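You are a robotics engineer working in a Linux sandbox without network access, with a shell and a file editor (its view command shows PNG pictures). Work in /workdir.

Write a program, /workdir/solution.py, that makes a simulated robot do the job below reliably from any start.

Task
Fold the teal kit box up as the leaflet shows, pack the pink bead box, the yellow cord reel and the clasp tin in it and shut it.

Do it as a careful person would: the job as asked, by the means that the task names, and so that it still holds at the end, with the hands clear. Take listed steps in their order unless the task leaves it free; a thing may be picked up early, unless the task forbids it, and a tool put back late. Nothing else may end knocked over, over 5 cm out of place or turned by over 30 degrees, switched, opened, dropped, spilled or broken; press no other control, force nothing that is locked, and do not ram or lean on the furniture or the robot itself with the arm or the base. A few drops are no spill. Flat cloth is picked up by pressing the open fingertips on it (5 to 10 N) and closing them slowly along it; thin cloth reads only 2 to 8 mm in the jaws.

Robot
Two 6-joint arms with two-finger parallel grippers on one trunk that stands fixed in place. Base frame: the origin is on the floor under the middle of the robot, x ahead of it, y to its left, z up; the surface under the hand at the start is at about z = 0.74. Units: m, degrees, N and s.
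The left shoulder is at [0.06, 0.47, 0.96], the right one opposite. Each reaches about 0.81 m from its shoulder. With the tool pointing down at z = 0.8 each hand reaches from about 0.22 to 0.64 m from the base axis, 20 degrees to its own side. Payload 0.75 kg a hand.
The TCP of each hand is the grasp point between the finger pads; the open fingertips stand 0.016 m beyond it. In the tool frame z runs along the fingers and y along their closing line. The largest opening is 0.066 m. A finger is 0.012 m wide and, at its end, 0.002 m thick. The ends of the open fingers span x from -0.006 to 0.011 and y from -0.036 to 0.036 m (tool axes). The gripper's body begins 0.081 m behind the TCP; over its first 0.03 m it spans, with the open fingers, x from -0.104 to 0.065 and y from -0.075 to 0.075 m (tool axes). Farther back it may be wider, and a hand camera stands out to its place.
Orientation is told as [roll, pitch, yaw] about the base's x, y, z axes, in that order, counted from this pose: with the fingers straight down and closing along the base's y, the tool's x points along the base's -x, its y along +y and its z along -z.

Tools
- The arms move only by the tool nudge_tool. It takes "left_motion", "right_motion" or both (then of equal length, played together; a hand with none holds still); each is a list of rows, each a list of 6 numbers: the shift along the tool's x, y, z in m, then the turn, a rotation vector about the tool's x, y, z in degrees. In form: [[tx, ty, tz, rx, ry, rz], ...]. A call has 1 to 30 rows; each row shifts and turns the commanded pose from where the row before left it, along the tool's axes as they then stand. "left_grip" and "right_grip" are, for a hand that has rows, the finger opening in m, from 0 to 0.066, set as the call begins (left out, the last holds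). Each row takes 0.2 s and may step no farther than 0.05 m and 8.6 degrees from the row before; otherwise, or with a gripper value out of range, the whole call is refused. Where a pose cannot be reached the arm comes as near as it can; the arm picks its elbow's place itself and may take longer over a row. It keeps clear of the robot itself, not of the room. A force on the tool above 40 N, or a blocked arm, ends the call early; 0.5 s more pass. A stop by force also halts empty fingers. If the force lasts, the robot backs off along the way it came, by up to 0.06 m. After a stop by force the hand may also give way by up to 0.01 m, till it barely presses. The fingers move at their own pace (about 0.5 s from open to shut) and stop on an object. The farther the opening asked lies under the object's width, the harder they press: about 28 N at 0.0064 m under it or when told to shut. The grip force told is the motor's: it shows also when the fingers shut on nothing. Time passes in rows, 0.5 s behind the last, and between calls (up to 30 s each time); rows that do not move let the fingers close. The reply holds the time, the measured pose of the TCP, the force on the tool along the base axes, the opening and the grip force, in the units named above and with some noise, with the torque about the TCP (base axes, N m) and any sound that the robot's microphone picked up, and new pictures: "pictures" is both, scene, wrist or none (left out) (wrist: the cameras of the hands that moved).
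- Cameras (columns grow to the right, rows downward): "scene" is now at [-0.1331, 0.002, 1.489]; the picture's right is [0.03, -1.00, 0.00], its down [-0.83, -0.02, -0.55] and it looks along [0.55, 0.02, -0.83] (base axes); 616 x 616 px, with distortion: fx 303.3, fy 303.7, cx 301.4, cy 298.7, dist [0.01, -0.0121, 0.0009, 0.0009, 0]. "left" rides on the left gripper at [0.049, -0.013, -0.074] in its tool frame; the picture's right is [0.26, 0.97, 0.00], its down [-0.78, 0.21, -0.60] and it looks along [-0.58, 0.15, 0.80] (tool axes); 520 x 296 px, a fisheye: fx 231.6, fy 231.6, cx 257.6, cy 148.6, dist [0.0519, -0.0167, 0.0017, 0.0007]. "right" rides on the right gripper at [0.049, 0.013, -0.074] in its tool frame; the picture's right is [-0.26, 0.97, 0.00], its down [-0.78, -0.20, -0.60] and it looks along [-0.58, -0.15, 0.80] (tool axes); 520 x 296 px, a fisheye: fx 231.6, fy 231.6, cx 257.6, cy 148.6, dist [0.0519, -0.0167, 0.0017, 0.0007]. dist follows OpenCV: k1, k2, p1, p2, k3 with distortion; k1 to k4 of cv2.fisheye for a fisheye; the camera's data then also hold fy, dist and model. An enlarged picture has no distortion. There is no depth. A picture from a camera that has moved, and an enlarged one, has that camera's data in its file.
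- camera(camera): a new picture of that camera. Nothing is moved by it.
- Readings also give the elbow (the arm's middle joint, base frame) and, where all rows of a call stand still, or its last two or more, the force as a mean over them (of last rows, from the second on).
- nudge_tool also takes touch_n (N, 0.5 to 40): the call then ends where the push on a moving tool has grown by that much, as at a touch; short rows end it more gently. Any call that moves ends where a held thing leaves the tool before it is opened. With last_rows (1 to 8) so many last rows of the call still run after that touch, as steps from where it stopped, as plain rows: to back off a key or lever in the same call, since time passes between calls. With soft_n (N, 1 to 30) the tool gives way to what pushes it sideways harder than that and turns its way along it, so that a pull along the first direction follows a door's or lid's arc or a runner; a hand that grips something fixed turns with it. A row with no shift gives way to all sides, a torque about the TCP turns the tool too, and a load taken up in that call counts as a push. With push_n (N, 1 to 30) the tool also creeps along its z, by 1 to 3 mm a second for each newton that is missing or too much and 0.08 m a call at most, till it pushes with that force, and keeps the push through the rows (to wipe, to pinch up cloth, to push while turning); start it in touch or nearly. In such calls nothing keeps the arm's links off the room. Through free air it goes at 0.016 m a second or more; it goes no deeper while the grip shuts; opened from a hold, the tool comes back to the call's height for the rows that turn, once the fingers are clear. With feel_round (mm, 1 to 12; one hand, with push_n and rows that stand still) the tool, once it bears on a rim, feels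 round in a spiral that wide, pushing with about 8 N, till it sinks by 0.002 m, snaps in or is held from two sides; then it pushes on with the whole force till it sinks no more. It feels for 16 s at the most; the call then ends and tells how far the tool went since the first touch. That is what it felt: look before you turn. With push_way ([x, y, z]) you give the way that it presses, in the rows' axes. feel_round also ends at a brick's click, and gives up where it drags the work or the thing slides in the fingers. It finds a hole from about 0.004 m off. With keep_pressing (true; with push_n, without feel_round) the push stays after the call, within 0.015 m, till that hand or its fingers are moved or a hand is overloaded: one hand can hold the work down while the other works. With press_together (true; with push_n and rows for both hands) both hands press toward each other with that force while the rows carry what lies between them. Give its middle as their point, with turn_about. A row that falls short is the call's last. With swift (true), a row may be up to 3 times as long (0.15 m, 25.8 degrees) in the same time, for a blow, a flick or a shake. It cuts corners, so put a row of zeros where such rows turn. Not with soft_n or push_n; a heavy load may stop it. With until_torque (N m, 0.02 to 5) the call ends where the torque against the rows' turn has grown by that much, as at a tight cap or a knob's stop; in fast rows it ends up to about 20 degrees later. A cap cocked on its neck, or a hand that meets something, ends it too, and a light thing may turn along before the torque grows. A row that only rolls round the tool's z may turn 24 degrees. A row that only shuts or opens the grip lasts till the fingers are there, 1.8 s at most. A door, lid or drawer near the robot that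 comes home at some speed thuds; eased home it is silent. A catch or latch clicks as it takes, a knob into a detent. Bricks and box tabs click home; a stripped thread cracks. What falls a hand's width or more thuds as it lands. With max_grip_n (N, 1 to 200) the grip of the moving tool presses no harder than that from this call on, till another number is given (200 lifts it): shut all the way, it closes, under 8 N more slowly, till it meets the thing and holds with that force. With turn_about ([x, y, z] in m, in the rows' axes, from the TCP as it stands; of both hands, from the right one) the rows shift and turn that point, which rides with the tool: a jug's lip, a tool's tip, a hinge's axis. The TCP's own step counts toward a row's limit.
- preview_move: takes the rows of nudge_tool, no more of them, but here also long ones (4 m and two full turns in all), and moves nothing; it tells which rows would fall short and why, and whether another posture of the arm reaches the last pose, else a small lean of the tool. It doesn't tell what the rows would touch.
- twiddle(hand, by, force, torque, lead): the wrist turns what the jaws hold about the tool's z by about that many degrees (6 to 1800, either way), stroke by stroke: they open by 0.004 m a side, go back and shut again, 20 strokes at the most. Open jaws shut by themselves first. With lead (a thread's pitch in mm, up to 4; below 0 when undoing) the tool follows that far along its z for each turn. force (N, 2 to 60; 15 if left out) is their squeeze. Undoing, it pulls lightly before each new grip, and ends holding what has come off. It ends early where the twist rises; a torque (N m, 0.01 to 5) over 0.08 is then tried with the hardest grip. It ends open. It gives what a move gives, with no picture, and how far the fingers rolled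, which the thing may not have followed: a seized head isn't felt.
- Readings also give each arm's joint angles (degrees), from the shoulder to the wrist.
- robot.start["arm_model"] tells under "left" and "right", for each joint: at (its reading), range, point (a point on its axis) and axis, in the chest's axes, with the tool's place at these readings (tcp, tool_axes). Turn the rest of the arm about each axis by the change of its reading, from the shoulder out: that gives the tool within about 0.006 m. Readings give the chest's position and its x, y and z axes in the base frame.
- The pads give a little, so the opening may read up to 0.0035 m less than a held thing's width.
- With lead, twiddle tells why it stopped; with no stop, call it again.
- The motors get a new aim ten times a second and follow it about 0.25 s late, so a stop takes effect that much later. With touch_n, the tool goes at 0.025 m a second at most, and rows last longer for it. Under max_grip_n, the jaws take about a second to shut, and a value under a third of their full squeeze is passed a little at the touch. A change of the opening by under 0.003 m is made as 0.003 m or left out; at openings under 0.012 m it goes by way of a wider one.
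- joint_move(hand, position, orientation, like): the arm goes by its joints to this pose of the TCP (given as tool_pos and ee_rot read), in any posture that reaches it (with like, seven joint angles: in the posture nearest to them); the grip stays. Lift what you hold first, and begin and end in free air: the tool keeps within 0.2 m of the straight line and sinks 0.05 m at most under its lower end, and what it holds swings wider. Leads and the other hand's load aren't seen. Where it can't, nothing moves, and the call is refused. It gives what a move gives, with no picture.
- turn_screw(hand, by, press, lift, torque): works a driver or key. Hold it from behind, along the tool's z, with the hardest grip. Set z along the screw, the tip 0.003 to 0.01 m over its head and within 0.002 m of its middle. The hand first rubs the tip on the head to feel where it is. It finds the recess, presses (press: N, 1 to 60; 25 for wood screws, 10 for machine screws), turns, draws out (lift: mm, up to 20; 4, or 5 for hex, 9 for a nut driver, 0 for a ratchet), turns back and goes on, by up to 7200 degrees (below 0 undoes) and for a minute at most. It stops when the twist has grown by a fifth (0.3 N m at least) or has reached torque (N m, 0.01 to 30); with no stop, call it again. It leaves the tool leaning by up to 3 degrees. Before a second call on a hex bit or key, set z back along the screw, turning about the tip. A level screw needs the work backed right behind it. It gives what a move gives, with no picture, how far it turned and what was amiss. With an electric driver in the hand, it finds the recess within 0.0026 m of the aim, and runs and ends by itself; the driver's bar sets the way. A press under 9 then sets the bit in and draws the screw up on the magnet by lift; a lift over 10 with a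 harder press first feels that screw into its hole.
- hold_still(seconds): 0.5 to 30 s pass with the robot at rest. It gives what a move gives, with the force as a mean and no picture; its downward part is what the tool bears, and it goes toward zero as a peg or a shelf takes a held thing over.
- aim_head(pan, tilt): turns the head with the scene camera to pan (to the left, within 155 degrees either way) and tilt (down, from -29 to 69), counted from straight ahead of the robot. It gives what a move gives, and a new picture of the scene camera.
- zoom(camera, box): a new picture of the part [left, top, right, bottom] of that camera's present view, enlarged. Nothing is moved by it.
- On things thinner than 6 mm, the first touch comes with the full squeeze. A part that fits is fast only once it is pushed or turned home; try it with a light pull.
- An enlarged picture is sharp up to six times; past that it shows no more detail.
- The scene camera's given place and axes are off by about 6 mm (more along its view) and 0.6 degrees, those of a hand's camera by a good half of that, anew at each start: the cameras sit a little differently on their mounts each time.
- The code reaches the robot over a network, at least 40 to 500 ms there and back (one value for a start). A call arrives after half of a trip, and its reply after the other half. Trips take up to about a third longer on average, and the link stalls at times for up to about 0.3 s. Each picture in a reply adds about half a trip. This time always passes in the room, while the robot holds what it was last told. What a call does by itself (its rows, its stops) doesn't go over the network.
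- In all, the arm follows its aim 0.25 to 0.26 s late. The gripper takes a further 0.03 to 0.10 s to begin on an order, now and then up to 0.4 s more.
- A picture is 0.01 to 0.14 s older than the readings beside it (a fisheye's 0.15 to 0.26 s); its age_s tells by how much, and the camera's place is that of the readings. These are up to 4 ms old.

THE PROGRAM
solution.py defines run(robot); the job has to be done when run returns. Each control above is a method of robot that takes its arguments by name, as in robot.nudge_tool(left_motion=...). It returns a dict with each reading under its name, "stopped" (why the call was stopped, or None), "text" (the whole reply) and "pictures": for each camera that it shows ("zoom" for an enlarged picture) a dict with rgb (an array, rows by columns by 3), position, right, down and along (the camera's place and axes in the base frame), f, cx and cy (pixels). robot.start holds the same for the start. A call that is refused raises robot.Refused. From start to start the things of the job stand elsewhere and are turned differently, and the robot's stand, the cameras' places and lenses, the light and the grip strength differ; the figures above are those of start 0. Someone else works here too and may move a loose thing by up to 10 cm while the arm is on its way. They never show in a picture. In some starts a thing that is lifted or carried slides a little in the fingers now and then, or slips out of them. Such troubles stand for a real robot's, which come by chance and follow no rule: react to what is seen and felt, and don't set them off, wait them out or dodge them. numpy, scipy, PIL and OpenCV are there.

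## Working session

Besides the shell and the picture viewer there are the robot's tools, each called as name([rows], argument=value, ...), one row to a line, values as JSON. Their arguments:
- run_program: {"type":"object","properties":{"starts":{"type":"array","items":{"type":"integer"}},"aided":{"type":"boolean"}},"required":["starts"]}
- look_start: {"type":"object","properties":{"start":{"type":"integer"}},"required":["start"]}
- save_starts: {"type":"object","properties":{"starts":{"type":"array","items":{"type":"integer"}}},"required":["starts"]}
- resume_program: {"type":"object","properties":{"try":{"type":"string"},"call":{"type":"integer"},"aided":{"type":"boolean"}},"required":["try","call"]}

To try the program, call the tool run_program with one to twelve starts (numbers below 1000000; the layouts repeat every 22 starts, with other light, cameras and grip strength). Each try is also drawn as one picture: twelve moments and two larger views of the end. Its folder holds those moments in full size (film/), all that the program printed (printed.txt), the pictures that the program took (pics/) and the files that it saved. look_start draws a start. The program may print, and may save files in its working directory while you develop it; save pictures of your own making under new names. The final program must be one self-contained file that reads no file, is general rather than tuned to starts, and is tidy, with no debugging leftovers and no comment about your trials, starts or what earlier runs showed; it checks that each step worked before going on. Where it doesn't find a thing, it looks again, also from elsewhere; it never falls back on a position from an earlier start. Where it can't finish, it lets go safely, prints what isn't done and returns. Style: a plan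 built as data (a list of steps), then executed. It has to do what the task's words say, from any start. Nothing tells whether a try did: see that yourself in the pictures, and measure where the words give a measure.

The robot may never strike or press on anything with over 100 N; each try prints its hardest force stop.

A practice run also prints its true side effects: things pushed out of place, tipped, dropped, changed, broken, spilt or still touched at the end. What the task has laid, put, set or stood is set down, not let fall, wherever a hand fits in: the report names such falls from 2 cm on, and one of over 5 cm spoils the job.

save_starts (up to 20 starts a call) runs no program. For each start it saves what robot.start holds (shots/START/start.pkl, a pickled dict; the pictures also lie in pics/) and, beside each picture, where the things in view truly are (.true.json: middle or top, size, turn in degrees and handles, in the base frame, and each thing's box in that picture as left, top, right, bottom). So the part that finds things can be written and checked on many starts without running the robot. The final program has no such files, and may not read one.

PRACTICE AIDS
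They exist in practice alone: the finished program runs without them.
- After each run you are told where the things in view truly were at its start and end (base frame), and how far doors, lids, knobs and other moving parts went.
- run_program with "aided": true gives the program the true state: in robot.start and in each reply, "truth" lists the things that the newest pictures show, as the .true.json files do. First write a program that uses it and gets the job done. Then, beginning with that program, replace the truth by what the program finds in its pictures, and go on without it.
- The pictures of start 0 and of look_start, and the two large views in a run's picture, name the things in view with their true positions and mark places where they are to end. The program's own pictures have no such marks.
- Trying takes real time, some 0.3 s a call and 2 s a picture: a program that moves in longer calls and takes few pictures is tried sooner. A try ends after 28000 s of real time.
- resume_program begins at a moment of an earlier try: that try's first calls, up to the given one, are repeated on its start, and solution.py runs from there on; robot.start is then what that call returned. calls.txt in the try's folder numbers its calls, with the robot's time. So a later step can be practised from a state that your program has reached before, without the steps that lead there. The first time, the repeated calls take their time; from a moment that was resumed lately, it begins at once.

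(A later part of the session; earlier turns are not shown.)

run_program(starts=[200,201,204,206,207,208,209,213,214,215,216,219])

```text
start 200: the program ran to its end; ended at 1317 s after 1026 calls; force stops 0; side effects: none; picture: runs/113_start200/film.png
truly, at the start (base frame, m): teal kit box middle [0.38, 0.095, 0.741], turned 177.0 degrees; pink bead box middle [0.36, 0.435, 0.75], turned 171.0 degrees; teal kit box inside top [0.38, 0.094, 0.743], turned 177.0 degrees; yellow cord reel middle [0.619, 0.251, 0.75], turned 124.0 degrees; clasp tin middle [0.365, -0.405, 0.749], turned -60.0 degrees; teal kit box lid middle [0.367, -0.125, 0.741], turned to 0.0 degrees (shut 90.0, open 0.0); teal kit box back wall middle [0.373, -0.018, 0.741], turned to -0.0 degrees (shut 90.0, open 0.0); teal kit box right lid wing middle [0.265, -0.123, 0.741], turned to 0.0 degrees (shut 90.0, open 0.0); teal kit box right back ear middle [0.26, -0.01, 0.741], turned to 0.0 degrees (shut 90.0, open 0.0); teal kit box left lid wing middle [0.469, -0.135, 0.741], turned to 0.0 degrees (shut 90.0, open 0.0); teal kit box lid flap middle [0.361, -0.229, 0.741], turned to 0.0 degrees (shut 90.0, open 0.0); teal kit box left back ear middle [0.486, -0.023, 0.741], turned to 0.0 degrees (shut 90.0, open 0.0); teal kit box right side middle [0.267, 0.102, 0.741], turned to -0.0 degrees (shut 90.0, open 0.0); teal kit box left side middle [0.493, 0.089, 0.741], turned to -0.0 degrees (shut 90.0, open 0.0); teal kit box wall top middle [0.388, 0.238, 0.741], turned to -0.0 degrees (shut 90.0, open 0.0); teal kit box inner wall middle [0.389, 0.268, 0.741], turned to -0.0 degrees (shut 90.0, open 0.0)
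truly, at the end (base frame, m): teal kit box middle [0.397, 0.063, 0.741], turned 179.0 degrees; teal kit box inside top [0.397, 0.061, 0.743], turned 179.0 degrees; yellow cord reel middle [0.441, 0.07, 0.753], turned 152.0 degrees; resin bangle middle [0.53, -0.73, 0.889], turned 0.0 degrees; teal kit box wall top middle [0.398, 0.146, 0.794], turned to 91.7 degrees (shut 90.0, open 0.0); teal kit box right front ear middle [0.341, 0.147, 0.768], turned to 89.6 degrees (shut 90.0, open 0.0); teal kit box front wall middle [0.398, 0.15, 0.768], turned to 89.5 degrees (shut 90.0, open 0.0); teal kit box inner wall middle [0.398, 0.142, 0.768], turned to 87.6 degrees (shut 90.0, open 0.0); teal kit box lid flap middle [0.398, 0.138, 0.766], turned to 85.4 degrees (shut 90.0, open 0.0); teal kit box left front ear middle [0.456, 0.145, 0.768], turned to 89.6 degrees (shut 90.0, open 0.0)
truly, parts that move: teal kit box lid turns from 90 (shut) to 0 (open) degrees: 0 at the start, -1.9 to 94.4 on the way, 94.4 at the end; teal kit box back wall turns from 90 (shut) to 0 (open) degrees: -0 at the start, -0.5 to 90.5 on the way, 87.7 at the end; teal kit box right lid wing turns from 90 (shut) to 0 (open) degrees: 0 at the start, 0 to 157.6 on the way, 89.3 at the end; teal kit box right back ear turns from 90 (shut) to 0 (open) degrees: 0 at the start, -6.8 to 166.6 on the way, 89.5 at the end; teal kit box left lid wing turns from 90 (shut) to 0 (open) degrees: 0 at the start, 0 to 160.4 on the way, 90.5 at the end; teal kit box lid flap turns from 90 (shut) to 0 (open) degrees: 0 at the start, 0 to 130.9 on the way, 85.4 at the end; teal kit box left back ear turns from 90 (shut) to 0 (open) degrees: 0 at the start, -36.6 to 164.5 on the way, 89.5 at the end; teal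 kit box right side turns from 90 (shut) to 0 (open) degrees: -0 at the start, -0 to 140.1 on the way, 89.6 at the end
done: find and measure the blank
done: clear the work area
done: loosen the inner wall
done: fold the far side up
done: fold the near side up
done: set the far side upright
done: fold the front ears in
done: fold the back ears in
done: check that the work area is clear
done: fold the front wall up and lock the inner wall
done: fold the far wing up
done: fold the near wing up
done: fold the flap up
done: fold the back wall up
done: pack the pink bead box
done: pack the yellow cord reel
done: pack the clasp tin
done: shut the lid

start 201: the program ran to its end; ended at 1970 s after 1130 calls; force stops 0; side effects: none; picture: runs/113_start201/film.png
truly, at the start (base frame, m): teal kit box middle [0.427, 0.072, 0.741], turned 160.0 degrees; pink bead box middle [0.34, 0.351, 0.75], turned -2.0 degrees; teal kit box inside top [0.426, 0.07, 0.743], turned 160.0 degrees; yellow cord reel middle [0.49, 0.353, 0.75], turned -31.0 degrees; clasp tin middle [0.387, -0.326, 0.749], turned -109.0 degrees; teal kit box back wall middle [0.387, -0.035, 0.741], turned to -0.0 degrees (shut 90.0, open 0.0); teal kit box right front ear middle [0.36, 0.216, 0.741], turned to -0.0 degrees (shut 90.0, open 0.0); teal kit box right back ear middle [0.282, 0.006, 0.741], turned to 0.0 degrees (shut 90.0, open 0.0); teal kit box lid middle [0.349, -0.136, 0.741], turned to 0.0 degrees (shut 90.0, open 0.0); teal kit box right lid wing middle [0.252, -0.103, 0.741], turned to 0.0 degrees (shut 90.0, open 0.0); teal kit box right side middle [0.321, 0.111, 0.741], turned to 0.0 degrees (shut 90.0, open 0.0); teal kit box front wall middle [0.466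, 0.178, 0.741], turned to -0.0 degrees (shut 90.0, open 0.0); teal kit box wall top middle [0.477, 0.206, 0.741], turned to -0.0 degrees (shut 90.0, open 0.0); teal kit box left back ear middle [0.493, -0.073, 0.741], turned to 0.0 degrees (shut 90.0, open 0.0); teal kit box inner wall middle [0.487, 0.233, 0.741], turned to -0.0 degrees (shut 90.0, open 0.0); teal kit box left lid wing middle [0.444, -0.175, 0.741], turned to 0.0 degrees (shut 90.0, open 0.0)
truly, at the end (base frame, m): teal kit box middle [0.401, 0.061, 0.741], turned 178.0 degrees; teal kit box inside top [0.401, 0.059, 0.743], turned 178.0 degrees; yellow cord reel middle [0.443, 0.069, 0.753], turned -22.0 degrees; resin bangle middle [0.53, -0.73, 0.889], turned 0.0 degrees; teal kit box wall top middle [0.403, 0.145, 0.794], turned to 93.2 degrees (shut 90.0, open 0.0); teal kit box right front ear middle [0.346, 0.146, 0.768], turned to 89.6 degrees (shut 90.0, open 0.0); teal kit box front wall middle [0.403, 0.148, 0.768], turned to 89.5 degrees (shut 90.0, open 0.0); teal kit box inner wall middle [0.403, 0.141, 0.768], turned to 86.1 degrees (shut 90.0, open 0.0); teal kit box lid flap middle [0.403, 0.136, 0.766], turned to 85.2 degrees (shut 90.0, open 0.0)
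truly, parts that move: teal kit box back wall turns from 90 (shut) to 0 (open) degrees: -0 at the start, -0.5 to 90.5 on the way, 87.7 at the end; teal kit box right front ear turns from 90 (shut) to 0 (open) degrees: -0 at the start, -6.2 to 164.5 on the way, 89.6 at the end; teal kit box right back ear turns from 90 (shut) to 0 (open) degrees: 0 at the start, -6.3 to 166.1 on the way, 89.5 at the end; teal kit box lid turns from 90 (shut) to 0 (open) degrees: 0 at the start, -1.3 to 94.5 on the way, 94.5 at the end; teal kit box right lid wing turns from 90 (shut) to 0 (open) degrees: 0 at the start, 0 to 161.9 on the way, 89.4 at the end; teal kit box right side turns from 90 (shut) to 0 (open) degrees: 0 at the start, 0 to 140.3 on the way, 90.1 at the end; teal kit box front wall turns from 90 (shut) to 0 (open) degrees: -0 at the start, -2.5 to 90.9 on the way, 89.5 at the end; teal kit box wall top turns from 90 (shut) to 0 (open) degrees: -0 at the start, -2.3 to 98.1 on the way, 93.2 at the end
done: find and measure the blank
trouble (clear the work area): the clasp tin is not in the fingers
done: clear the work area
done: loosen the inner wall
done: fold the far side up
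done: fold the near side up
done: set the far side upright
done: fold the front ears in
done: fold the back ears in
done: check that the work area is clear
done: fold the front wall up and lock the inner wall
done: fold the far wing up
done: fold the near wing up
done: fold the flap up
done: fold the back wall up
done: pack the pink bead box
done: pack the yellow cord reel
done: pack the clasp tin
done: shut the lid

start 204: the program ran to its end; ended at 1372 s after 1026 calls; force stops 0; side effects: none; picture: runs/113_start204/film.png
truly, at the start (base frame, m): teal kit box middle [0.462, 0.085, 0.741], turned -170.0 degrees; pink bead box middle [0.641, 0.409, 0.75], turned 170.0 degrees; teal kit box inside top [0.462, 0.084, 0.743], turned -170.0 degrees; yellow cord reel middle [0.652, 0.222, 0.75], turned 30.0 degrees; clasp tin middle [0.5, -0.32, 0.749], turned 111.0 degrees; teal kit box right back ear middle [0.37, -0.045, 0.741], turned to 0.0 degrees (shut 90.0, open 0.0); teal kit box right lid wing middle [0.401, -0.154, 0.741], turned to 0.0 degrees (shut 90.0, open 0.0); teal kit box back wall middle [0.482, -0.026, 0.741], turned to -0.0 degrees (shut 90.0, open 0.0); teal kit box right side middle [0.35, 0.065, 0.741], turned to -0.0 degrees (shut 90.0, open 0.0); teal kit box lid middle [0.501, -0.132, 0.741], turned to 0.0 degrees (shut 90.0, open 0.0); teal kit box inner wall middle [0.431, 0.255, 0.741], turned to -0.0 degrees (shut 90.0, open 0.0); teal kit box wall top middle [0.436, 0.226, 0.741], turned to -0.0 degrees (shut 90.0, open 0.0); teal kit box front wall middle [0.442, 0.197, 0.741], turned to -0.0 degrees (shut 90.0, open 0.0); teal kit box right front ear middle [0.331, 0.176, 0.741], turned to -0.0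 degrees (shut 90.0, open 0.0); teal kit box lid flap middle [0.519, -0.234, 0.741], turned to 0.0 degrees (shut 90.0, open 0.0); teal kit box left front ear middle [0.553, 0.216, 0.741], turned to -0.0 degrees (shut 90.0, open 0.0)
truly, at the end (base frame, m): teal kit box middle [0.401, 0.063, 0.741], turned -180.0 degrees; teal kit box inside top [0.401, 0.061, 0.743], turned -180.0 degrees; yellow cord reel middle [0.443, 0.074, 0.753], turned 40.0 degrees; teal kit box wall top middle [0.401, 0.147, 0.794], turned to 91.9 degrees (shut 90.0, open 0.0); teal kit box right front ear middle [0.344, 0.147, 0.768], turned to 89.6 degrees (shut 90.0, open 0.0); teal kit box front wall middle [0.401, 0.15, 0.768], turned to 89.5 degrees (shut 90.0, open 0.0); teal kit box inner wall middle [0.401, 0.143, 0.768], turned to 87.3 degrees (shut 90.0, open 0.0); resin bangle middle [0.58, -0.78, 0.889], turned 0.0 degrees; teal kit box lid flap middle [0.401, 0.138, 0.766], turned to 85.3 degrees (shut 90.0, open 0.0)
truly, parts that move: teal kit box right back ear turns from 90 (shut) to 0 (open) degrees: 0 at the start, -14.8 to 164 on the way, 89.5 at the end; teal kit box right lid wing turns from 90 (shut) to 0 (open) degrees: 0 at the start, 0 to 159 on the way, 88.4 at the end; teal kit box back wall turns from 90 (shut) to 0 (open) degrees: -0 at the start, -0.5 to 90.5 on the way, 87.7 at the end; teal kit box right side turns from 90 (shut) to 0 (open) degrees: -0 at the start, -0 to 143.6 on the way, 89.6 at the end; teal kit box lid turns from 90 (shut) to 0 (open) degrees: 0 at the start, -1.5 to 94.5 on the way, 94.5 at the end; teal kit box inner wall turns from 90 (shut) to 0 (open) degrees: -0 at the start, -0 to 114.6 on the way, 87.3 at the end; teal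 kit box wall top turns from 90 (shut) to 0 (open) degrees: -0 at the start, -0 to 98 on the way, 91.9 at the end; teal kit box front wall turns from 90 (shut) to 0 (open) degrees: -0 at the start, -0.2 to 90.8 on the way, 89.5 at the end
done: find and measure the blank
done: clear the work area
done: loosen the inner wall
done: fold the far side up
done: fold the near side up
done: set the far side upright
done: fold the front ears in
done: fold the back ears in
done: check that the work area is clear
done: fold the front wall up and lock the inner wall
done: fold the far wing up
done: fold the near wing up
done: fold the flap up
done: fold the back wall up
done: pack the pink bead box
done: pack the yellow cord reel
done: pack the clasp tin
done: shut the lid

start 206: the program ran to its end; ended at 1439 s after 919 calls; force stops 0; side effects: none; picture: runs/113_start206/film.png
truly, at the start (base frame, m): teal kit box middle [0.446, 0.062, 0.741], turned 180.0 degrees; pink bead box middle [0.488, 0.357, 0.75], turned -105.0 degrees; teal kit box inside top [0.446, 0.06, 0.743], turned 180.0 degrees; yellow cord reel middle [0.666, 0.228, 0.75], turned 134.0 degrees; clasp tin middle [0.611, -0.292, 0.749], turned 34.0 degrees; teal kit box right back ear middle [0.333, -0.051, 0.741], turned to 0.0 degrees (shut 90.0, open 0.0); teal kit box right side middle [0.333, 0.062, 0.741], turned to -0.0 degrees (shut 90.0, open 0.0); teal kit box right lid wing middle [0.344, -0.163, 0.741], turned to 0.0 degrees (shut 90.0, open 0.0); teal kit box inner wall middle [0.446, 0.234, 0.741], turned to -0.0 degrees (shut 90.0, open 0.0); teal kit box back wall middle [0.446, -0.052, 0.741], turned to -0.0 degrees (shut 90.0, open 0.0); teal kit box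 wall top middle [0.446, 0.205, 0.741], turned to -0.0 degrees (shut 90.0, open 0.0); teal kit box front wall middle [0.446, 0.175, 0.741], turned to -0.0 degrees (shut 90.0, open 0.0); teal kit box lid middle [0.446, -0.16, 0.741], turned to 0.0 degrees (shut 90.0, open 0.0); teal kit box right front ear middle [0.333, 0.174, 0.741], turned to -0.0 degrees (shut 90.0, open 0.0); teal kit box left front ear middle [0.559, 0.174, 0.741], turned to -0.0 degrees (shut 90.0, open 0.0); teal kit box lid flap middle [0.446, -0.263, 0.741], turned to 0.0 degrees (shut 90.0, open 0.0)
truly, at the end (base frame, m): teal kit box middle [0.403, 0.067, 0.741], turned -179.0 degrees; teal kit box inside top [0.403, 0.065, 0.743], turned -179.0 degrees; yellow cord reel middle [0.445, 0.076, 0.753], turned 145.0 degrees; teal kit box wall top middle [0.402, 0.151, 0.794], turned to 91.2 degrees (shut 90.0, open 0.0); teal kit box right front ear middle [0.345, 0.15, 0.768], turned to 89.6 degrees (shut 90.0, open 0.0); teal kit box front wall middle [0.402, 0.154, 0.768], turned to 89.5 degrees (shut 90.0, open 0.0); teal kit box inner wall middle [0.402, 0.147, 0.768], turned to 88.0 degrees (shut 90.0, open 0.0); teal kit box lid flap middle [0.402, 0.142, 0.766], turned to 85.2 degrees (shut 90.0, open 0.0); resin bangle middle [0.58, -0.78, 0.889], turned 0.0 degrees
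truly, parts that move: teal kit box right back ear turns from 90 (shut) to 0 (open) degrees: 0 at the start, -6.8 to 163.7 on the way, 89.5 at the end; teal kit box right side turns from 90 (shut) to 0 (open) degrees: -0 at the start, -0 to 139.9 on the way, 89.8 at the end; teal kit box right lid wing turns from 90 (shut) to 0 (open) degrees: 0 at the start, 0 to 159.2 on the way, 88.4 at the end; teal kit box inner wall turns from 90 (shut) to 0 (open) degrees: -0 at the start, -0 to 111.1 on the way, 88 at the end; teal kit box back wall turns from 90 (shut) to 0 (open) degrees: -0 at the start, -0.7 to 90.5 on the way, 87.7 at the end; teal kit box wall top turns from 90 (shut) to 0 (open) degrees: -0 at the start, -0 to 97.8 on the way, 91.2 at the end; teal kit box front wall turns from 90 (shut) to 0 (open) degrees: -0 at the start, -0.2 to 90.7 on the way, 89.5 at the end; teal kit box lid turns from 90 (shut) to 0 (open) degrees: 0 at the start, -1.5 to 94.6 on the way, 94.6 at the end
done: find and measure the blank
done: clear the work area
done: loosen the inner wall
done: fold the far side up
done: fold the near side up
done: set the far side upright
done: fold the front ears in
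done: fold the back ears in
done: check that the work area is clear
done: fold the front wall up and lock the inner wall
done: fold the far wing up
done: fold the near wing up
done: fold the flap up
done: fold the back wall up
done: pack the pink bead box
done: pack the yellow cord reel
done: pack the clasp tin
done: shut the lid

start 207: the program ran to its end; ended at 1426 s after 1067 calls; force stops 0; side effects: none; picture: runs/113_start207/film.png
truly, at the start (base frame, m): teal kit box middle [0.358, 0.136, 0.741], turned 160.0 degrees; pink bead box middle [0.442, 0.38, 0.75], turned -107.0 degrees; teal kit box inside top [0.357, 0.134, 0.743], turned 160.0 degrees; yellow cord reel middle [0.628, 0.377, 0.75], turned 67.0 degrees; clasp tin middle [0.415, -0.223, 0.749], turned -19.0 degrees; teal kit box inner wall middle [0.418, 0.297, 0.741], turned to -0.0 degrees (shut 90.0, open 0.0); teal kit box right front ear middle [0.291, 0.281, 0.741], turned to -0.0 degrees (shut 90.0, open 0.0); teal kit box back wall middle [0.318, 0.029, 0.741], turned to -0.0 degrees (shut 90.0, open 0.0); teal kit box wall top middle [0.408, 0.27, 0.741], turned to -0.0 degrees (shut 90.0, open 0.0); teal kit box left back ear middle [0.424, -0.009, 0.741], turned to 0.0 degrees (shut 90.0, open 0.0); teal kit box lid middle [0.28, -0.072, 0.741], turned to 0.0 degrees (shut 90.0, open 0.0); teal kit box front wall middle [0.397, 0.242, 0.741], turned to -0.0 degrees (shut 90.0, open 0.0); teal kit box left lid wing middle [0.375, -0.111, 0.741], turned to 0.0 degrees (shut 90.0, open 0.0); teal kit box left side middle [0.464, 0.096, 0.741], turned to -0.0 degrees (shut 90.0, open 0.0); teal kit box right back ear middle [0.212, 0.07, 0.741], turned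 to 0.0 degrees (shut 90.0, open 0.0); teal kit box right lid wing middle [0.183, -0.039, 0.741], turned to 0.0 degrees (shut 90.0, open 0.0)
truly, at the end (base frame, m): teal kit box middle [0.385, 0.062, 0.741], turned 180.0 degrees; teal kit box inside top [0.385, 0.061, 0.743], turned 180.0 degrees; yellow cord reel middle [0.422, 0.075, 0.753], turned -3.0 degrees; resin bangle middle [0.48, -0.68, 0.889], turned 0.0 degrees; teal kit box wall top middle [0.385, 0.146, 0.794], turned to 94.5 degrees (shut 90.0, open 0.0); teal kit box right front ear middle [0.328, 0.146, 0.768], turned to 89.6 degrees (shut 90.0, open 0.0); resin bangle middle [0.48, -0.82, 0.889], turned 0.0 degrees; teal kit box front wall middle [0.386, 0.149, 0.768], turned to 89.5 degrees (shut 90.0, open 0.0); teal kit box inner wall middle [0.385, 0.142, 0.768], turned to 84.7 degrees (shut 90.0, open 0.0); teal kit box lid flap middle [0.385, 0.138, 0.766], turned to 85.2 degrees (shut 90.0, open 0.0)
truly, parts that move: teal kit box inner wall turns from 90 (shut) to 0 (open) degrees: -0 at the start, -0 to 101.9 on the way, 84.7 at the end; teal kit box right front ear turns from 90 (shut) to 0 (open) degrees: -0 at the start, -13.8 to 164.7 on the way, 89.6 at the end; teal kit box back wall turns from 90 (shut) to 0 (open) degrees: -0 at the start, -0.5 to 90.5 on the way, 87.7 at the end; teal kit box wall top turns from 90 (shut) to 0 (open) degrees: -0 at the start, -0 to 98.2 on the way, 94.5 at the end; teal kit box left back ear turns from 90 (shut) to 0 (open) degrees: 0 at the start, -36.5 to 166.2 on the way, 89.5 at the end; teal kit box lid turns from 90 (shut) to 0 (open) degrees: 0 at the start, -1.6 to 94.6 on the way, 94.6 at the end; teal kit box front wall turns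 from 90 (shut) to 0 (open) degrees: -0 at the start, -0.2 to 90.8 on the way, 89.5 at the end; teal kit box left lid wing turns from 90 (shut) to 0 (open) degrees: 0 at the start, 0 to 159.6 on the way, 89.4 at the end
done: find and measure the blank
done: clear the work area
done: loosen the inner wall
done: fold the far side up
done: fold the near side up
done: set the far side upright
done: fold the front ears in
done: fold the back ears in
done: check that the work area is clear
done: fold the front wall up and lock the inner wall
done: fold the far wing up
done: fold the near wing up
done: fold the flap up
done: fold the back wall up
done: pack the pink bead box
done: pack the yellow cord reel
done: pack the clasp tin
done: shut the lid

start 208: the program ran to its end; ended at 1510 s after 989 calls; force stops 0; side effects: none; picture: runs/113_start208/film.png
truly, at the start (base frame, m): teal kit box middle [0.41, 0.066, 0.741], turned -175.0 degrees; pink bead box middle [0.426, 0.381, 0.75], turned 130.0 degrees; teal kit box inside top [0.41, 0.065, 0.743], turned -175.0 degrees; yellow cord reel middle [0.558, 0.289, 0.75], turned 93.0 degrees; clasp tin middle [0.536, -0.46, 0.749], turned -173.0 degrees; teal kit box inner wall middle [0.394, 0.238, 0.741], turned to -0.0 degrees (shut 90.0, open 0.0); teal kit box wall top middle [0.397, 0.209, 0.741], turned to -0.0 degrees (shut 90.0, open 0.0); teal kit box front wall middle [0.399, 0.179, 0.741], turned to -0.0 degrees (shut 90.0, open 0.0); teal kit box right front ear middle [0.287, 0.168, 0.741], turned to -0.0 degrees (shut 90.0, open 0.0); teal kit box left front ear middle [0.512, 0.189, 0.741], turned to -0.0 degrees (shut 90.0, open 0.0); teal kit box right lid wing middle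 [0.328, -0.167, 0.741], turned to 0.0 degrees (shut 90.0, open 0.0); teal kit box right side middle [0.297, 0.056, 0.741], turned to -0.0 degrees (shut 90.0, open 0.0); teal kit box right back ear middle [0.308, -0.056, 0.741], turned to 0.0 degrees (shut 90.0, open 0.0); teal kit box lid middle [0.43, -0.154, 0.741], turned to 0.0 degrees (shut 90.0, open 0.0); teal kit box back wall middle [0.42, -0.046, 0.741], turned to -0.0 degrees (shut 90.0, open 0.0); teal kit box left side middle [0.523, 0.077, 0.741], turned to -0.0 degrees (shut 90.0, open 0.0)
truly, at the end (base frame, m): teal kit box middle [0.393, 0.059, 0.741], turned -178.0 degrees; teal kit box inside top [0.394, 0.057, 0.743], turned -178.0 degrees; yellow cord reel middle [0.438, 0.072, 0.753], turned 105.0 degrees; resin bangle middle [0.53, -0.78, 0.889], turned 0.0 degrees; teal kit box wall top middle [0.39, 0.143, 0.794], turned to 94.6 degrees (shut 90.0, open 0.0); teal kit box right front ear middle [0.333, 0.14, 0.768], turned to 89.6 degrees (shut 90.0, open 0.0); teal kit box front wall middle [0.39, 0.146, 0.768], turned to 89.5 degrees (shut 90.0, open 0.0); teal kit box inner wall middle [0.39, 0.139, 0.768], turned to 84.6 degrees (shut 90.0, open 0.0); teal kit box lid flap middle [0.391, 0.134, 0.766], turned to 85.2 degrees (shut 90.0, open 0.0)
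truly, parts that move: teal kit box inner wall turns from 90 (shut) to 0 (open) degrees: -0 at the start, -0 to 100.5 on the way, 84.6 at the end; teal kit box wall top turns from 90 (shut) to 0 (open) degrees: -0 at the start, -0 to 98.2 on the way, 94.6 at the end; teal kit box front wall turns from 90 (shut) to 0 (open) degrees: -0 at the start, -0.2 to 90.8 on the way, 89.5 at the end; teal kit box right front ear turns from 90 (shut) to 0 (open) degrees: -0 at the start, -18.9 to 163.7 on the way, 89.6 at the end; teal kit box left front ear turns from 90 (shut) to 0 (open) degrees: -0 at the start, -50.2 to 162.8 on the way, 89.6 at the end; teal kit box right lid wing turns from 90 (shut) to 0 (open) degrees: 0 at the start, 0 to 159.2 on the way, 88.8 at the end; teal kit box right side turns from 90 (shut) to 0 (open) degrees: -0 at the start, -0 to 144.9 on the way, 89.8 at the end; teal kit box right back ear turns from 90 (shut) to 0 (open) degrees: 0 at the start, -19.2 to 165.3 on the way, 89.5 at the end
done: find and measure the blank
done: clear the work area
done: loosen the inner wall
done: fold the far side up
done: fold the near side up
done: set the far side upright
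done: fold the front ears in
done: fold the back ears in
done: check that the work area is clear
done: fold the front wall up and lock the inner wall
done: fold the far wing up
done: fold the near wing up
done: fold the flap up
done: fold the back wall up
done: pack the pink bead box
done: pack the yellow cord reel
done: pack the clasp tin
done: shut the lid

start 209: the program ran to its end; ended at 1468 s after 1107 calls; force stops 0; side effects: none; picture: runs/113_start209/film.png
truly, at the start (base frame, m): teal kit box middle [0.42, 0.0, 0.741], turned -169.0 degrees; pink bead box middle [0.443, 0.27, 0.75], turned -97.0 degrees; teal kit box inside top [0.42, -0.001, 0.743], turned -169.0 degrees; yellow cord reel middle [0.578, 0.316, 0.75], turned 95.0 degrees; clasp tin middle [0.495, -0.449, 0.749], turned -79.0 degrees; teal kit box right front ear middle [0.287, 0.09, 0.741], turned to -0.0 degrees (shut 90.0, open 0.0); teal kit box wall top middle [0.393, 0.141, 0.741], turned to -0.0 degrees (shut 90.0, open 0.0); teal kit box front wall middle [0.398, 0.112, 0.741], turned to -0.0 degrees (shut 90.0, open 0.0); teal kit box inner wall middle [0.387, 0.17, 0.741], turned to -0.0 degrees (shut 90.0, open 0.0); teal kit box right side middle [0.308, -0.021, 0.741], turned to -0.0 degrees (shut 90.0, open 0.0); teal kit box right back ear middle [0.33, -0.131, 0.741], turned to 0.0 degrees (shut 90.0, open 0.0); teal kit box back wall middle [0.441, -0.111, 0.741], turned to -0.0 degrees (shut 90.0, open 0.0); teal kit box left front ear middle [0.51, 0.132, 0.741], turned to -0.0 degrees (shut 90.0, open 0.0); teal kit box right lid wing middle [0.361, -0.24, 0.741], turned to 0.0 degrees (shut 90.0, open 0.0); teal kit box left side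 middle [0.531, 0.022, 0.741], turned to -0.0 degrees (shut 90.0, open 0.0); teal kit box lid middle [0.461, -0.217, 0.741], turned to 0.0 degrees (shut 90.0, open 0.0)
truly, at the end (base frame, m): teal kit box middle [0.388, 0.065, 0.741], turned -179.0 degrees; yellow cord reel middle [0.431, 0.079, 0.753], turned 105.0 degrees; teal kit box wall top middle [0.386, 0.149, 0.794], turned to 91.3 degrees (shut 90.0, open 0.0); teal kit box right front ear middle [0.329, 0.147, 0.768], turned to 89.6 degrees (shut 90.0, open 0.0); teal kit box front wall middle [0.386, 0.152, 0.768], turned to 89.5 degrees (shut 90.0, open 0.0); teal kit box inner wall middle [0.386, 0.145, 0.768], turned to 87.9 degrees (shut 90.0, open 0.0); teal kit box lid flap middle [0.386, 0.14, 0.766], turned to 85.4 degrees (shut 90.0, open 0.0); wooden rod middle [0.475, 0.83, 0.825], turned -90.0 degrees; resin bangle middle [0.53, -0.83, 0.889], turned 0.0 degrees
truly, parts that move: teal kit box right front ear turns from 90 (shut) to 0 (open) degrees: -0 at the start, -6.1 to 165.7 on the way, 89.6 at the end; teal kit box wall top turns from 90 (shut) to 0 (open) degrees: -0 at the start, -0 to 98.1 on the way, 91.3 at the end; teal kit box front wall turns from 90 (shut) to 0 (open) degrees: -0 at the start, -0.2 to 90.8 on the way, 89.5 at the end; teal kit box inner wall turns from 90 (shut) to 0 (open) degrees: -0 at the start, -0 to 102.4 on the way, 87.9 at the end; teal kit box right side turns from 90 (shut) to 0 (open) degrees: -0 at the start, -0 to 139.9 on the way, 89.9 at the end; teal kit box right back ear turns from 90 (shut) to 0 (open) degrees: 0 at the start, -6.1 to 166.9 on the way, 89.5 at the end; teal kit box back wall turns from 90 (shut) to 0 (open) degrees: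 -0 at the start, -0.5 to 90.5 on the way, 87.9 at the end; teal kit box left front ear turns from 90 (shut) to 0 (open) degrees: -0 at the start, -30.8 to 163.8 on the way, 89.6 at the end
done: find and measure the blank
done: clear the work area
done: loosen the inner wall
done: fold the far side up
done: fold the near side up
done: set the far side upright
done: fold the front ears in
done: fold the back ears in
done: check that the work area is clear
done: fold the front wall up and lock the inner wall
done: fold the far wing up
done: fold the near wing up
done: fold the flap up
done: fold the back wall up
done: pack the pink bead box
done: pack the yellow cord reel
done: pack the clasp tin
done: shut the lid

start 213: the program ran to its end; ended at 1501 s after 886 calls; force stops 0; side effects: none; picture: runs/113_start213/film.png
truly, at the start (base frame, m): teal kit box middle [0.404, 0.073, 0.741], turned 163.0 degrees; pink bead box middle [0.309, 0.324, 0.75], turned 124.0 degrees; teal kit box inside top [0.403, 0.071, 0.743], turned 163.0 degrees; yellow cord reel middle [0.504, 0.325, 0.75], turned -174.0 degrees; clasp tin middle [0.445, -0.31, 0.749], turned -90.0 degrees; teal kit box inner wall middle [0.455, 0.238, 0.741], turned to -0.0 degrees (shut 90.0, open 0.0); teal kit box wall top middle [0.446, 0.21, 0.741], turned to -0.0 degrees (shut 90.0, open 0.0); teal kit box right front ear middle [0.329, 0.214, 0.741], turned to -0.0 degrees (shut 90.0, open 0.0); teal kit box front wall middle [0.437, 0.181, 0.741], turned to -0.0 degrees (shut 90.0, open 0.0); teal kit box left front ear middle [0.545, 0.147, 0.741], turned to -0.0 degrees (shut 90.0, open 0.0); teal kit box right side middle [0.296, 0.106, 0.741], turned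 to -0.0 degrees (shut 90.0, open 0.0); teal kit box right back ear middle [0.262, -0.001, 0.741], turned to 0.0 degrees (shut 90.0, open 0.0); teal kit box back wall middle [0.37, -0.035, 0.741], turned to -0.0 degrees (shut 90.0, open 0.0); teal kit box right lid wing middle [0.239, -0.111, 0.741], turned to 0.0 degrees (shut 90.0, open 0.0); teal kit box lid middle [0.338, -0.138, 0.741], turned to 0.0 degrees (shut 90.0, open 0.0); teal kit box left side middle [0.512, 0.039, 0.741], turned to -0.0 degrees (shut 90.0, open 0.0)
truly, at the end (base frame, m): teal kit box middle [0.398, 0.062, 0.741], turned 178.0 degrees; teal kit box inside top [0.398, 0.06, 0.743], turned 178.0 degrees; yellow cord reel middle [0.442, 0.071, 0.753], turned -167.0 degrees; resin bangle middle [0.48, -0.78, 0.889], turned 0.0 degrees; teal kit box wall top middle [0.401, 0.145, 0.794], turned to 92.9 degrees (shut 90.0, open 0.0); teal kit box right front ear middle [0.344, 0.147, 0.768], turned to 89.6 degrees (shut 90.0, open 0.0); teal kit box front wall middle [0.402, 0.148, 0.768], turned to 89.5 degrees (shut 90.0, open 0.0); teal kit box inner wall middle [0.401, 0.141, 0.768], turned to 86.3 degrees (shut 90.0, open 0.0); teal kit box lid flap middle [0.401, 0.137, 0.766], turned to 85.3 degrees (shut 90.0, open 0.0)
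truly, parts that move: teal kit box inner wall turns from 90 (shut) to 0 (open) degrees: -0 at the start, -0 to 108.7 on the way, 86.3 at the end; teal kit box wall top turns from 90 (shut) to 0 (open) degrees: -0 at the start, -0 to 98.2 on the way, 92.9 at the end; teal kit box right front ear turns from 90 (shut) to 0 (open) degrees: -0 at the start, -12.1 to 166.6 on the way, 89.6 at the end; teal kit box front wall turns from 90 (shut) to 0 (open) degrees: -0 at the start, -0.2 to 90.6 on the way, 89.5 at the end; teal kit box left front ear turns from 90 (shut) to 0 (open) degrees: -0 at the start, -32.8 to 162.8 on the way, 89.6 at the end; teal kit box right side turns from 90 (shut) to 0 (open) degrees: -0 at the start, -0 to 142.6 on the way, 90.2 at the end; teal kit box right back ear turns from 90 (shut) to 0 (open) degrees: 0 at the start, -12.2 to 165.4 on the way, 89.5 at the end; teal kit box back wall turns from 90 (shut) to 0 (open) degrees: -0 at the start, -0.5 to 90.5 on the way, 87.7 at the end
done: find and measure the blank
done: clear the work area
done: loosen the inner wall
done: fold the far side up
done: fold the near side up
done: set the far side upright
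done: fold the front ears in
done: fold the back ears in
done: check that the work area is clear
done: fold the front wall up and lock the inner wall
done: fold the far wing up
done: fold the near wing up
done: fold the flap up
done: fold the back wall up
done: pack the pink bead box
done: pack the yellow cord reel
done: pack the clasp tin
done: shut the lid

start 214: the program ran to its end; ended at 1565 s after 936 calls; force stops 0; side effects: none; picture: runs/113_start214/film.png
truly, at the start (base frame, m): teal kit box middle [0.452, 0.176, 0.741], turned 165.0 degrees; pink bead box middle [0.551, 0.524, 0.75], turned -66.0 degrees; teal kit box inside top [0.452, 0.174, 0.743], turned 165.0 degrees; yellow cord reel middle [0.632, 0.421, 0.75], turned -39.0 degrees; clasp tin middle [0.382, -0.336, 0.749], turned 10.0 degrees; teal kit box lid middle [0.395, -0.038, 0.741], turned to 0.0 degrees (shut 90.0, open 0.0); teal kit box right lid wing middle [0.295, -0.015, 0.741], turned to 0.0 degrees (shut 90.0, open 0.0); teal kit box back wall middle [0.423, 0.066, 0.741], turned to -0.0 degrees (shut 90.0, open 0.0); teal kit box right back ear middle [0.314, 0.096, 0.741], turned to 0.0 degrees (shut 90.0, open 0.0); teal kit box lid flap middle [0.368, -0.138, 0.741], turned to 0.0 degrees (shut 90.0, open 0.0); teal kit box right front ear middle [0.372, 0.313, 0.741], turned to -0.0 degrees (shut 90.0, open 0.0); teal kit box left lid wing middle [0.493, -0.068, 0.741], turned to 0.0 degrees (shut 90.0, open 0.0); teal kit box right side middle [0.343, 0.205, 0.741], turned to -0.0 degrees (shut 90.0, open 0.0); teal kit box left back ear middle [0.532, 0.038, 0.741], turned to 0.0 degrees (shut 90.0, open 0.0); teal kit box front wall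 middle [0.481, 0.285, 0.741], turned to -0.0 degrees (shut 90.0, open 0.0); teal kit box wall top middle [0.489, 0.314, 0.741], turned to -0.0 degrees (shut 90.0, open 0.0)
truly, at the end (base frame, m): teal kit box middle [0.397, 0.068, 0.741], turned -179.0 degrees; yellow cord reel middle [0.442, 0.079, 0.753], turned -48.0 degrees; resin bangle middle [0.58, -0.68, 0.889], turned 0.0 degrees; teal kit box wall top middle [0.396, 0.152, 0.794], turned to 91.7 degrees (shut 90.0, open 0.0); teal kit box right front ear middle [0.338, 0.151, 0.768], turned to 89.6 degrees (shut 90.0, open 0.0); teal kit box front wall middle [0.396, 0.155, 0.768], turned to 89.5 degrees (shut 90.0, open 0.0); teal kit box inner wall middle [0.396, 0.148, 0.768], turned to 87.6 degrees (shut 90.0, open 0.0); teal kit box lid flap middle [0.396, 0.143, 0.766], turned to 85.4 degrees (shut 90.0, open 0.0); resin bangle middle [0.58, -0.82, 0.889], turned 0.0 degrees
truly, parts that move: teal kit box lid turns from 90 (shut) to 0 (open) degrees: 0 at the start, -1.4 to 94.4 on the way, 94.4 at the end; teal kit box right lid wing turns from 90 (shut) to 0 (open) degrees: 0 at the start, 0 to 160.9 on the way, 88.1 at the end; teal kit box back wall turns from 90 (shut) to 0 (open) degrees: -0 at the start, -0.6 to 90.5 on the way, 87.7 at the end; teal kit box right back ear turns from 90 (shut) to 0 (open) degrees: 0 at the start, -17.3 to 167.2 on the way, 89.5 at the end; teal kit box lid flap turns from 90 (shut) to 0 (open) degrees: 0 at the start, 0 to 128.3 on the way, 85.4 at the end; teal kit box right front ear turns from 90 (shut) to 0 (open) degrees: -0 at the start, -17.2 to 164.1 on the way, 89.6 at the end; teal kit box left lid wing turns from 90 (shut) to 0 (open)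 degrees: 0 at the start, 0 to 159.2 on the way, 89.6 at the end; teal kit box right side turns from 90 (shut) to 0 (open) degrees: -0 at the start, -0 to 144.6 on the way, 89.7 at the end
done: find and measure the blank
done: clear the work area
done: loosen the inner wall
done: fold the far side up
done: fold the near side up
done: set the far side upright
done: fold the front ears in
done: fold the back ears in
done: check that the work area is clear
done: fold the front wall up and lock the inner wall
done: fold the far wing up
done: fold the near wing up
done: fold the flap up
done: fold the back wall up
done: pack the pink bead box
done: pack the yellow cord reel
done: pack the clasp tin
done: shut the lid

start 215: the program ran to its end; ended at 1698 s after 1030 calls; force stops 0; side effects: none; picture: runs/113_start215/film.png
truly, at the start (base frame, m): teal kit box middle [0.412, -0.098, 0.741], turned 175.0 degrees; pink bead box middle [0.556, 0.135, 0.75], turned 0.0 degrees; teal kit box inside top [0.412, -0.1, 0.743], turned 175.0 degrees; yellow cord reel middle [0.486, 0.297, 0.75], turned 177.0 degrees; clasp tin middle [0.529, -0.469, 0.749], turned -178.0 degrees; teal kit box right front ear middle [0.309, 0.024, 0.741], turned to -0.0 degrees (shut 90.0, open 0.0); teal kit box inner wall middle [0.426, 0.074, 0.741], turned to -0.0 degrees (shut 90.0, open 0.0); teal kit box wall top middle [0.424, 0.045, 0.741], turned to -0.0 degrees (shut 90.0, open 0.0); teal kit box right side middle [0.299, -0.089, 0.741], turned to -0.0 degrees (shut 90.0, open 0.0); teal kit box right back ear middle [0.29, -0.201, 0.741], turned to 0.0 degrees (shut 90.0, open 0.0); teal kit box front wall middle [0.421, 0.015, 0.741], turned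 to -0.0 degrees (shut 90.0, open 0.0); teal kit box back wall middle [0.403, -0.211, 0.741], turned to -0.0 degrees (shut 90.0, open 0.0); teal kit box right lid wing middle [0.291, -0.313, 0.741], turned to 0.0 degrees (shut 90.0, open 0.0); teal kit box lid middle [0.394, -0.318, 0.741], turned to 0.0 degrees (shut 90.0, open 0.0); teal kit box left front ear middle [0.534, 0.005, 0.741], turned to -0.0 degrees (shut 90.0, open 0.0); teal kit box left side middle [0.525, -0.107, 0.741], turned to -0.0 degrees (shut 90.0, open 0.0)
truly, at the end (base frame, m): teal kit box middle [0.391, 0.066, 0.741], turned -179.0 degrees; teal kit box inside top [0.391, 0.064, 0.743], turned -179.0 degrees; yellow cord reel middle [0.437, 0.078, 0.753], turned -172.0 degrees; wooden rod middle [0.475, 0.78, 0.825], turned -90.0 degrees; teal kit box wall top middle [0.39, 0.149, 0.795], turned to 90.3 degrees (shut 90.0, open 0.0); teal kit box right front ear middle [0.333, 0.148, 0.768], turned to 89.6 degrees (shut 90.0, open 0.0); teal kit box front wall middle [0.39, 0.153, 0.768], turned to 89.5 degrees (shut 90.0, open 0.0); teal kit box inner wall middle [0.39, 0.145, 0.768], turned to 89.0 degrees (shut 90.0, open 0.0); teal kit box lid flap middle [0.39, 0.141, 0.766], turned to 85.2 degrees (shut 90.0, open 0.0); wooden rod middle [0.475, 0.825, 0.825], turned -90.0 degrees
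truly, parts that move: teal kit box right front ear turns from 90 (shut) to 0 (open) degrees: -0 at the start, -13.2 to 164.6 on the way, 89.6 at the end; teal kit box inner wall turns from 90 (shut) to 0 (open) degrees: -0 at the start, -0 to 112.1 on the way, 89 at the end; teal kit box wall top turns from 90 (shut) to 0 (open) degrees: -0 at the start, -0 to 97.7 on the way, 90.3 at the end; teal kit box right side turns from 90 (shut) to 0 (open) degrees: -0 at the start, -0 to 143.3 on the way, 89.7 at the end; teal kit box right back ear turns from 90 (shut) to 0 (open) degrees: 0 at the start, -13.4 to 167.1 on the way, 89.5 at the end; teal kit box front wall turns from 90 (shut) to 0 (open) degrees: -0 at the start, -0.2 to 90.8 on the way, 89.5 at the end; teal kit box back wall turns from 90 (shut) to 0 (open) degrees: -0 at the start, -0.4 to 90.5 on the way, 87.8 at the end; teal kit box right lid wing turns from 90 (shut) to 0 (open) degrees: 0 at the start, 0 to 159.2 on the way, 88.1 at the end
done: find and measure the blank
done: clear the work area
done: loosen the inner wall
done: fold the far side up
done: fold the near side up
done: set the far side upright
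done: fold the front ears in
done: fold the back ears in
done: check that the work area is clear
done: fold the front wall up and lock the inner wall
done: fold the far wing up
done: fold the near wing up
done: fold the flap up
done: fold the back wall up
done: pack the pink bead box
done: pack the yellow cord reel
trouble (pack the clasp tin): stopped in row 7 (right hand): the held thing left the tool; the commanded pose is now the measured one
done: pack the clasp tin
done: shut the lid

start 216: the program ran to its end; ended at 1371 s after 943 calls; force stops 0; side effects: none; picture: runs/113_start216/film.png
truly, at the start (base frame, m): teal kit box middle [0.399, 0.09, 0.741], turned -163.0 degrees; pink bead box middle [0.335, 0.373, 0.75], turned 21.0 degrees; teal kit box inside top [0.4, 0.088, 0.743], turned -163.0 degrees; yellow cord reel middle [0.504, 0.323, 0.75], turned 177.0 degrees; clasp tin middle [0.455, -0.309, 0.749], turned -66.0 degrees; teal kit box wall top middle [0.359, 0.227, 0.741], turned to -0.0 degrees (shut 90.0, open 0.0); teal kit box inner wall middle [0.35, 0.255, 0.741], turned to -0.0 degrees (shut 90.0, open 0.0); teal kit box front wall middle [0.367, 0.198, 0.741], turned to -0.0 degrees (shut 90.0, open 0.0); teal kit box left front ear middle [0.476, 0.23, 0.741], turned to -0.0 degrees (shut 90.0, open 0.0); teal kit box right front ear middle [0.259, 0.165, 0.741], turned to -0.0 degrees (shut 90.0, open 0.0); teal kit box right back ear middle [0.323, -0.05, 0.741], turned to 0.0 degrees (shut 90.0, open 0.0); teal kit box left side middle [0.508, 0.122, 0.741], turned to 0.0 degrees (shut 90.0, open 0.0); teal kit box right side middle [0.291, 0.057, 0.741], turned to 0.0 degrees (shut 90.0, open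 0.0); teal kit box right lid wing middle [0.365, -0.155, 0.741], turned to 0.0 degrees (shut 90.0, open 0.0); teal kit box back wall middle [0.432, -0.019, 0.741], turned to -0.0 degrees (shut 90.0, open 0.0); teal kit box lid middle [0.463, -0.122, 0.741], turned to 0.0 degrees (shut 90.0, open 0.0)
truly, at the end (base frame, m): teal kit box middle [0.395, 0.062, 0.741], turned 179.0 degrees; teal kit box inside top [0.395, 0.06, 0.743], turned 179.0 degrees; yellow cord reel middle [0.439, 0.072, 0.753], turned -174.0 degrees; resin bangle middle [0.53, -0.78, 0.889], turned 0.0 degrees; teal kit box wall top middle [0.397, 0.145, 0.794], turned to 93.8 degrees (shut 90.0, open 0.0); teal kit box right front ear middle [0.34, 0.146, 0.768], turned to 89.6 degrees (shut 90.0, open 0.0); teal kit box front wall middle [0.397, 0.149, 0.768], turned to 89.5 degrees (shut 90.0, open 0.0); teal kit box inner wall middle [0.397, 0.141, 0.768], turned to 85.5 degrees (shut 90.0, open 0.0); teal kit box lid flap middle [0.397, 0.137, 0.766], turned to 85.3 degrees (shut 90.0, open 0.0)
truly, parts that move: teal kit box wall top turns from 90 (shut) to 0 (open) degrees: -0 at the start, -0 to 98.2 on the way, 93.8 at the end; teal kit box inner wall turns from 90 (shut) to 0 (open) degrees: -0 at the start, -0 to 110.7 on the way, 85.5 at the end; teal kit box front wall turns from 90 (shut) to 0 (open) degrees: -0 at the start, -0.2 to 90.8 on the way, 89.5 at the end; teal kit box left front ear turns from 90 (shut) to 0 (open) degrees: -0 at the start, -27.5 to 164.4 on the way, 89.6 at the end; teal kit box right front ear turns from 90 (shut) to 0 (open) degrees: -0 at the start, -16.3 to 165.3 on the way, 89.6 at the end; teal kit box right back ear turns from 90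 (shut) to 0 (open) degrees: 0 at the start, -16.5 to 164.6 on the way, 89.5 at the end; teal kit box left side turns from 90 (shut) to 0 (open) degrees: 0 at the start, 0 to 148.6 on the way, 89.7 at the end; teal kit box right side turns from 90 (shut) to 0 (open) degrees: 0 at the start, 0 to 144.2 on the way, 90.2 at the end
done: find and measure the blank
done: clear the work area
done: loosen the inner wall
done: fold the far side up
done: fold the near side up
done: set the far side upright
done: fold the front ears in
done: fold the back ears in
done: check that the work area is clear
done: fold the front wall up and lock the inner wall
done: fold the far wing up
done: fold the near wing up
done: fold the flap up
done: fold the back wall up
done: pack the pink bead box
done: pack the yellow cord reel
done: pack the clasp tin
done: shut the lid

start 219: the program ran to its end; ended at 1672 s after 939 calls; force stops 1, the hardest at 40 N; side effects: none; picture: runs/113_start219/film.png
truly, at the start (base frame, m): teal kit box middle [0.459, 0.131, 0.741], turned 169.0 degrees; pink bead box middle [0.506, 0.445, 0.75], turned 88.0 degrees; teal kit box inside top [0.459, 0.13, 0.743], turned 169.0 degrees; yellow cord reel middle [0.371, 0.412, 0.75], turned -104.0 degrees; clasp tin middle [0.588, -0.313, 0.749], turned 153.0 degrees; teal kit box right lid wing middle [0.316, -0.07, 0.741], turned to 0.0 degrees (shut 90.0, open 0.0); teal kit box lid middle [0.418, -0.086, 0.741], turned to 0.0 degrees (shut 90.0, open 0.0); teal kit box right back ear middle [0.327, 0.042, 0.741], turned to 0.0 degrees (shut 90.0, open 0.0); teal kit box back wall middle [0.438, 0.02, 0.741], turned to -0.0 degrees (shut 90.0, open 0.0); teal kit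 box lid flap middle [0.398, -0.188, 0.741], turned to 0.0 degrees (shut 90.0, open 0.0); teal kit box left lid wing middle [0.518, -0.109, 0.741], turned to 0.0 degrees (shut 90.0, open 0.0); teal kit box right side middle [0.348, 0.152, 0.741], turned to 0.0 degrees (shut 90.0, open 0.0); teal kit box left back ear middle [0.549, 0.0, 0.741], turned to 0.0 degrees (shut 90.0, open 0.0); teal kit box right front ear middle [0.369, 0.263, 0.741], turned to -0.0 degrees (shut 90.0, open 0.0); teal kit box left side middle [0.57, 0.11, 0.741], turned to -0.0 degrees (shut 90.0, open 0.0); teal kit box inner wall middle [0.491, 0.301, 0.741], turned to -0.0 degrees (shut 90.0, open 0.0)
truly, at the end (base frame, m): teal kit box middle [0.408, 0.06, 0.741], turned 177.0 degrees; teal kit box inside top [0.408, 0.059, 0.743], turned 177.0 degrees; yellow cord reel middle [0.451, 0.069, 0.753], turned -116.0 degrees; teal kit box wall top middle [0.412, 0.144, 0.794], turned to 94.3 degrees (shut 90.0, open 0.0); teal kit box right front ear middle [0.355, 0.146, 0.768], turned to 89.6 degrees (shut 90.0, open 0.0); teal kit box front wall middle [0.412, 0.147, 0.768], turned to 89.5 degrees (shut 90.0, open 0.0); teal kit box inner wall middle [0.412, 0.14, 0.768], turned to 84.9 degrees (shut 90.0, open 0.0); teal kit box lid flap middle [0.412, 0.135, 0.766], turned to 85.2 degrees (shut 90.0, open 0.0)
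truly, parts that move: teal kit box right lid wing turns from 90 (shut) to 0 (open) degrees: 0 at the start, -0.1 to 163.1 on the way, 90.3 at the end; teal kit box lid turns from 90 (shut) to 0 (open) degrees: 0 at the start, -1.4 to 94.6 on the way, 94.5 at the end; teal kit box right back ear turns from 90 (shut) to 0 (open) degrees: 0 at the start, -10.2 to 166.6 on the way, 89.5 at the end; teal kit box back wall turns from 90 (shut) to 0 (open) degrees: -0 at the start, -0.3 to 90.5 on the way, 87.7 at the end; teal kit box lid flap turns from 90 (shut) to 0 (open) degrees: 0 at the start, 0 to 130.8 on the way, 85.2 at the end; teal kit box left lid wing turns from 90 (shut) to 0 (open) degrees: 0 at the start, 0 to 160.9 on the way, 88.3 at the end; teal kit box right side turns from 90 (shut) to 0 (open) degrees: 0 at the start, 0 to 140.5 on the way, 89.7 at the end; teal kit box left back ear turns from 90 (shut) to 0 (open) degrees: 0 at the start, -25.4 to 165.3 on the way, 89.5 at the end
done: find and measure the blank
done: clear the work area
done: loosen the inner wall
done: fold the far side up
done: fold the near side up
done: set the far side upright
done: fold the front ears in
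done: fold the back ears in
done: check that the work area is clear
done: fold the front wall up and lock the inner wall
done: fold the far wing up
done: fold the near wing up
done: fold the flap up
done: fold the back wall up
done: pack the pink bead box
done: pack the yellow cord reel
done: pack the clasp tin
done: shut the lid
```

```bash
cd /workdir; cat tmp/ends.py; python3 tmp/ends.py 113; ls runs/113_start215 runs/113_start215/film; cat runs/113_start215/printed.txt | tail -5; grep -n "left the tool" runs/113_start215/calls.txt | head; grep -n -i "stopped" runs/113_start219/calls.txt | head
```

```text
import sys,glob,cv2,numpy as np,os
ims=[]
for d in sorted(glob.glob('/workdir/runs/%s_start*'%sys.argv[1])):
    f=sorted(glob.glob(d+'/pics/*_zoom.png'),key=lambda f:int(os.path.basename(f).split('_')[0]))[-1]
    im=cv2.resize(cv2.imread(f),(390,390),interpolation=cv2.INTER_AREA); cv2.putText(im,d.split('_')[-1],(4,18),0,.6,(0,255,255),2); ims.append(im)
while len(ims)%4: ims.append(0*ims[0])
cv2.imwrite('/workdir/tmp/ends.png',np.vstack([np.hstack(ims[i:i+4]) for i in range(0,len(ims),4)]))
runs/113_start215:
calls.txt
film
film.png
pics
printed.txt
solution.py

runs/113_start215/film:
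00_0s.png
01_40s.png
02_86s.png
03_160s.png
04_255s.png
05_393s.png
06_568s.png
07_702s.png
08_866s.png
09_1124s.png
10_1388s.png
11_1698s.png
done: pack the pink bead box
done: pack the yellow cord reel
trouble (pack the clasp tin): stopped in row 7 (right hand): the held thing left the tool; the commanded pose is now the measured one
done: pack the clasp tin
done: shut the lid
```

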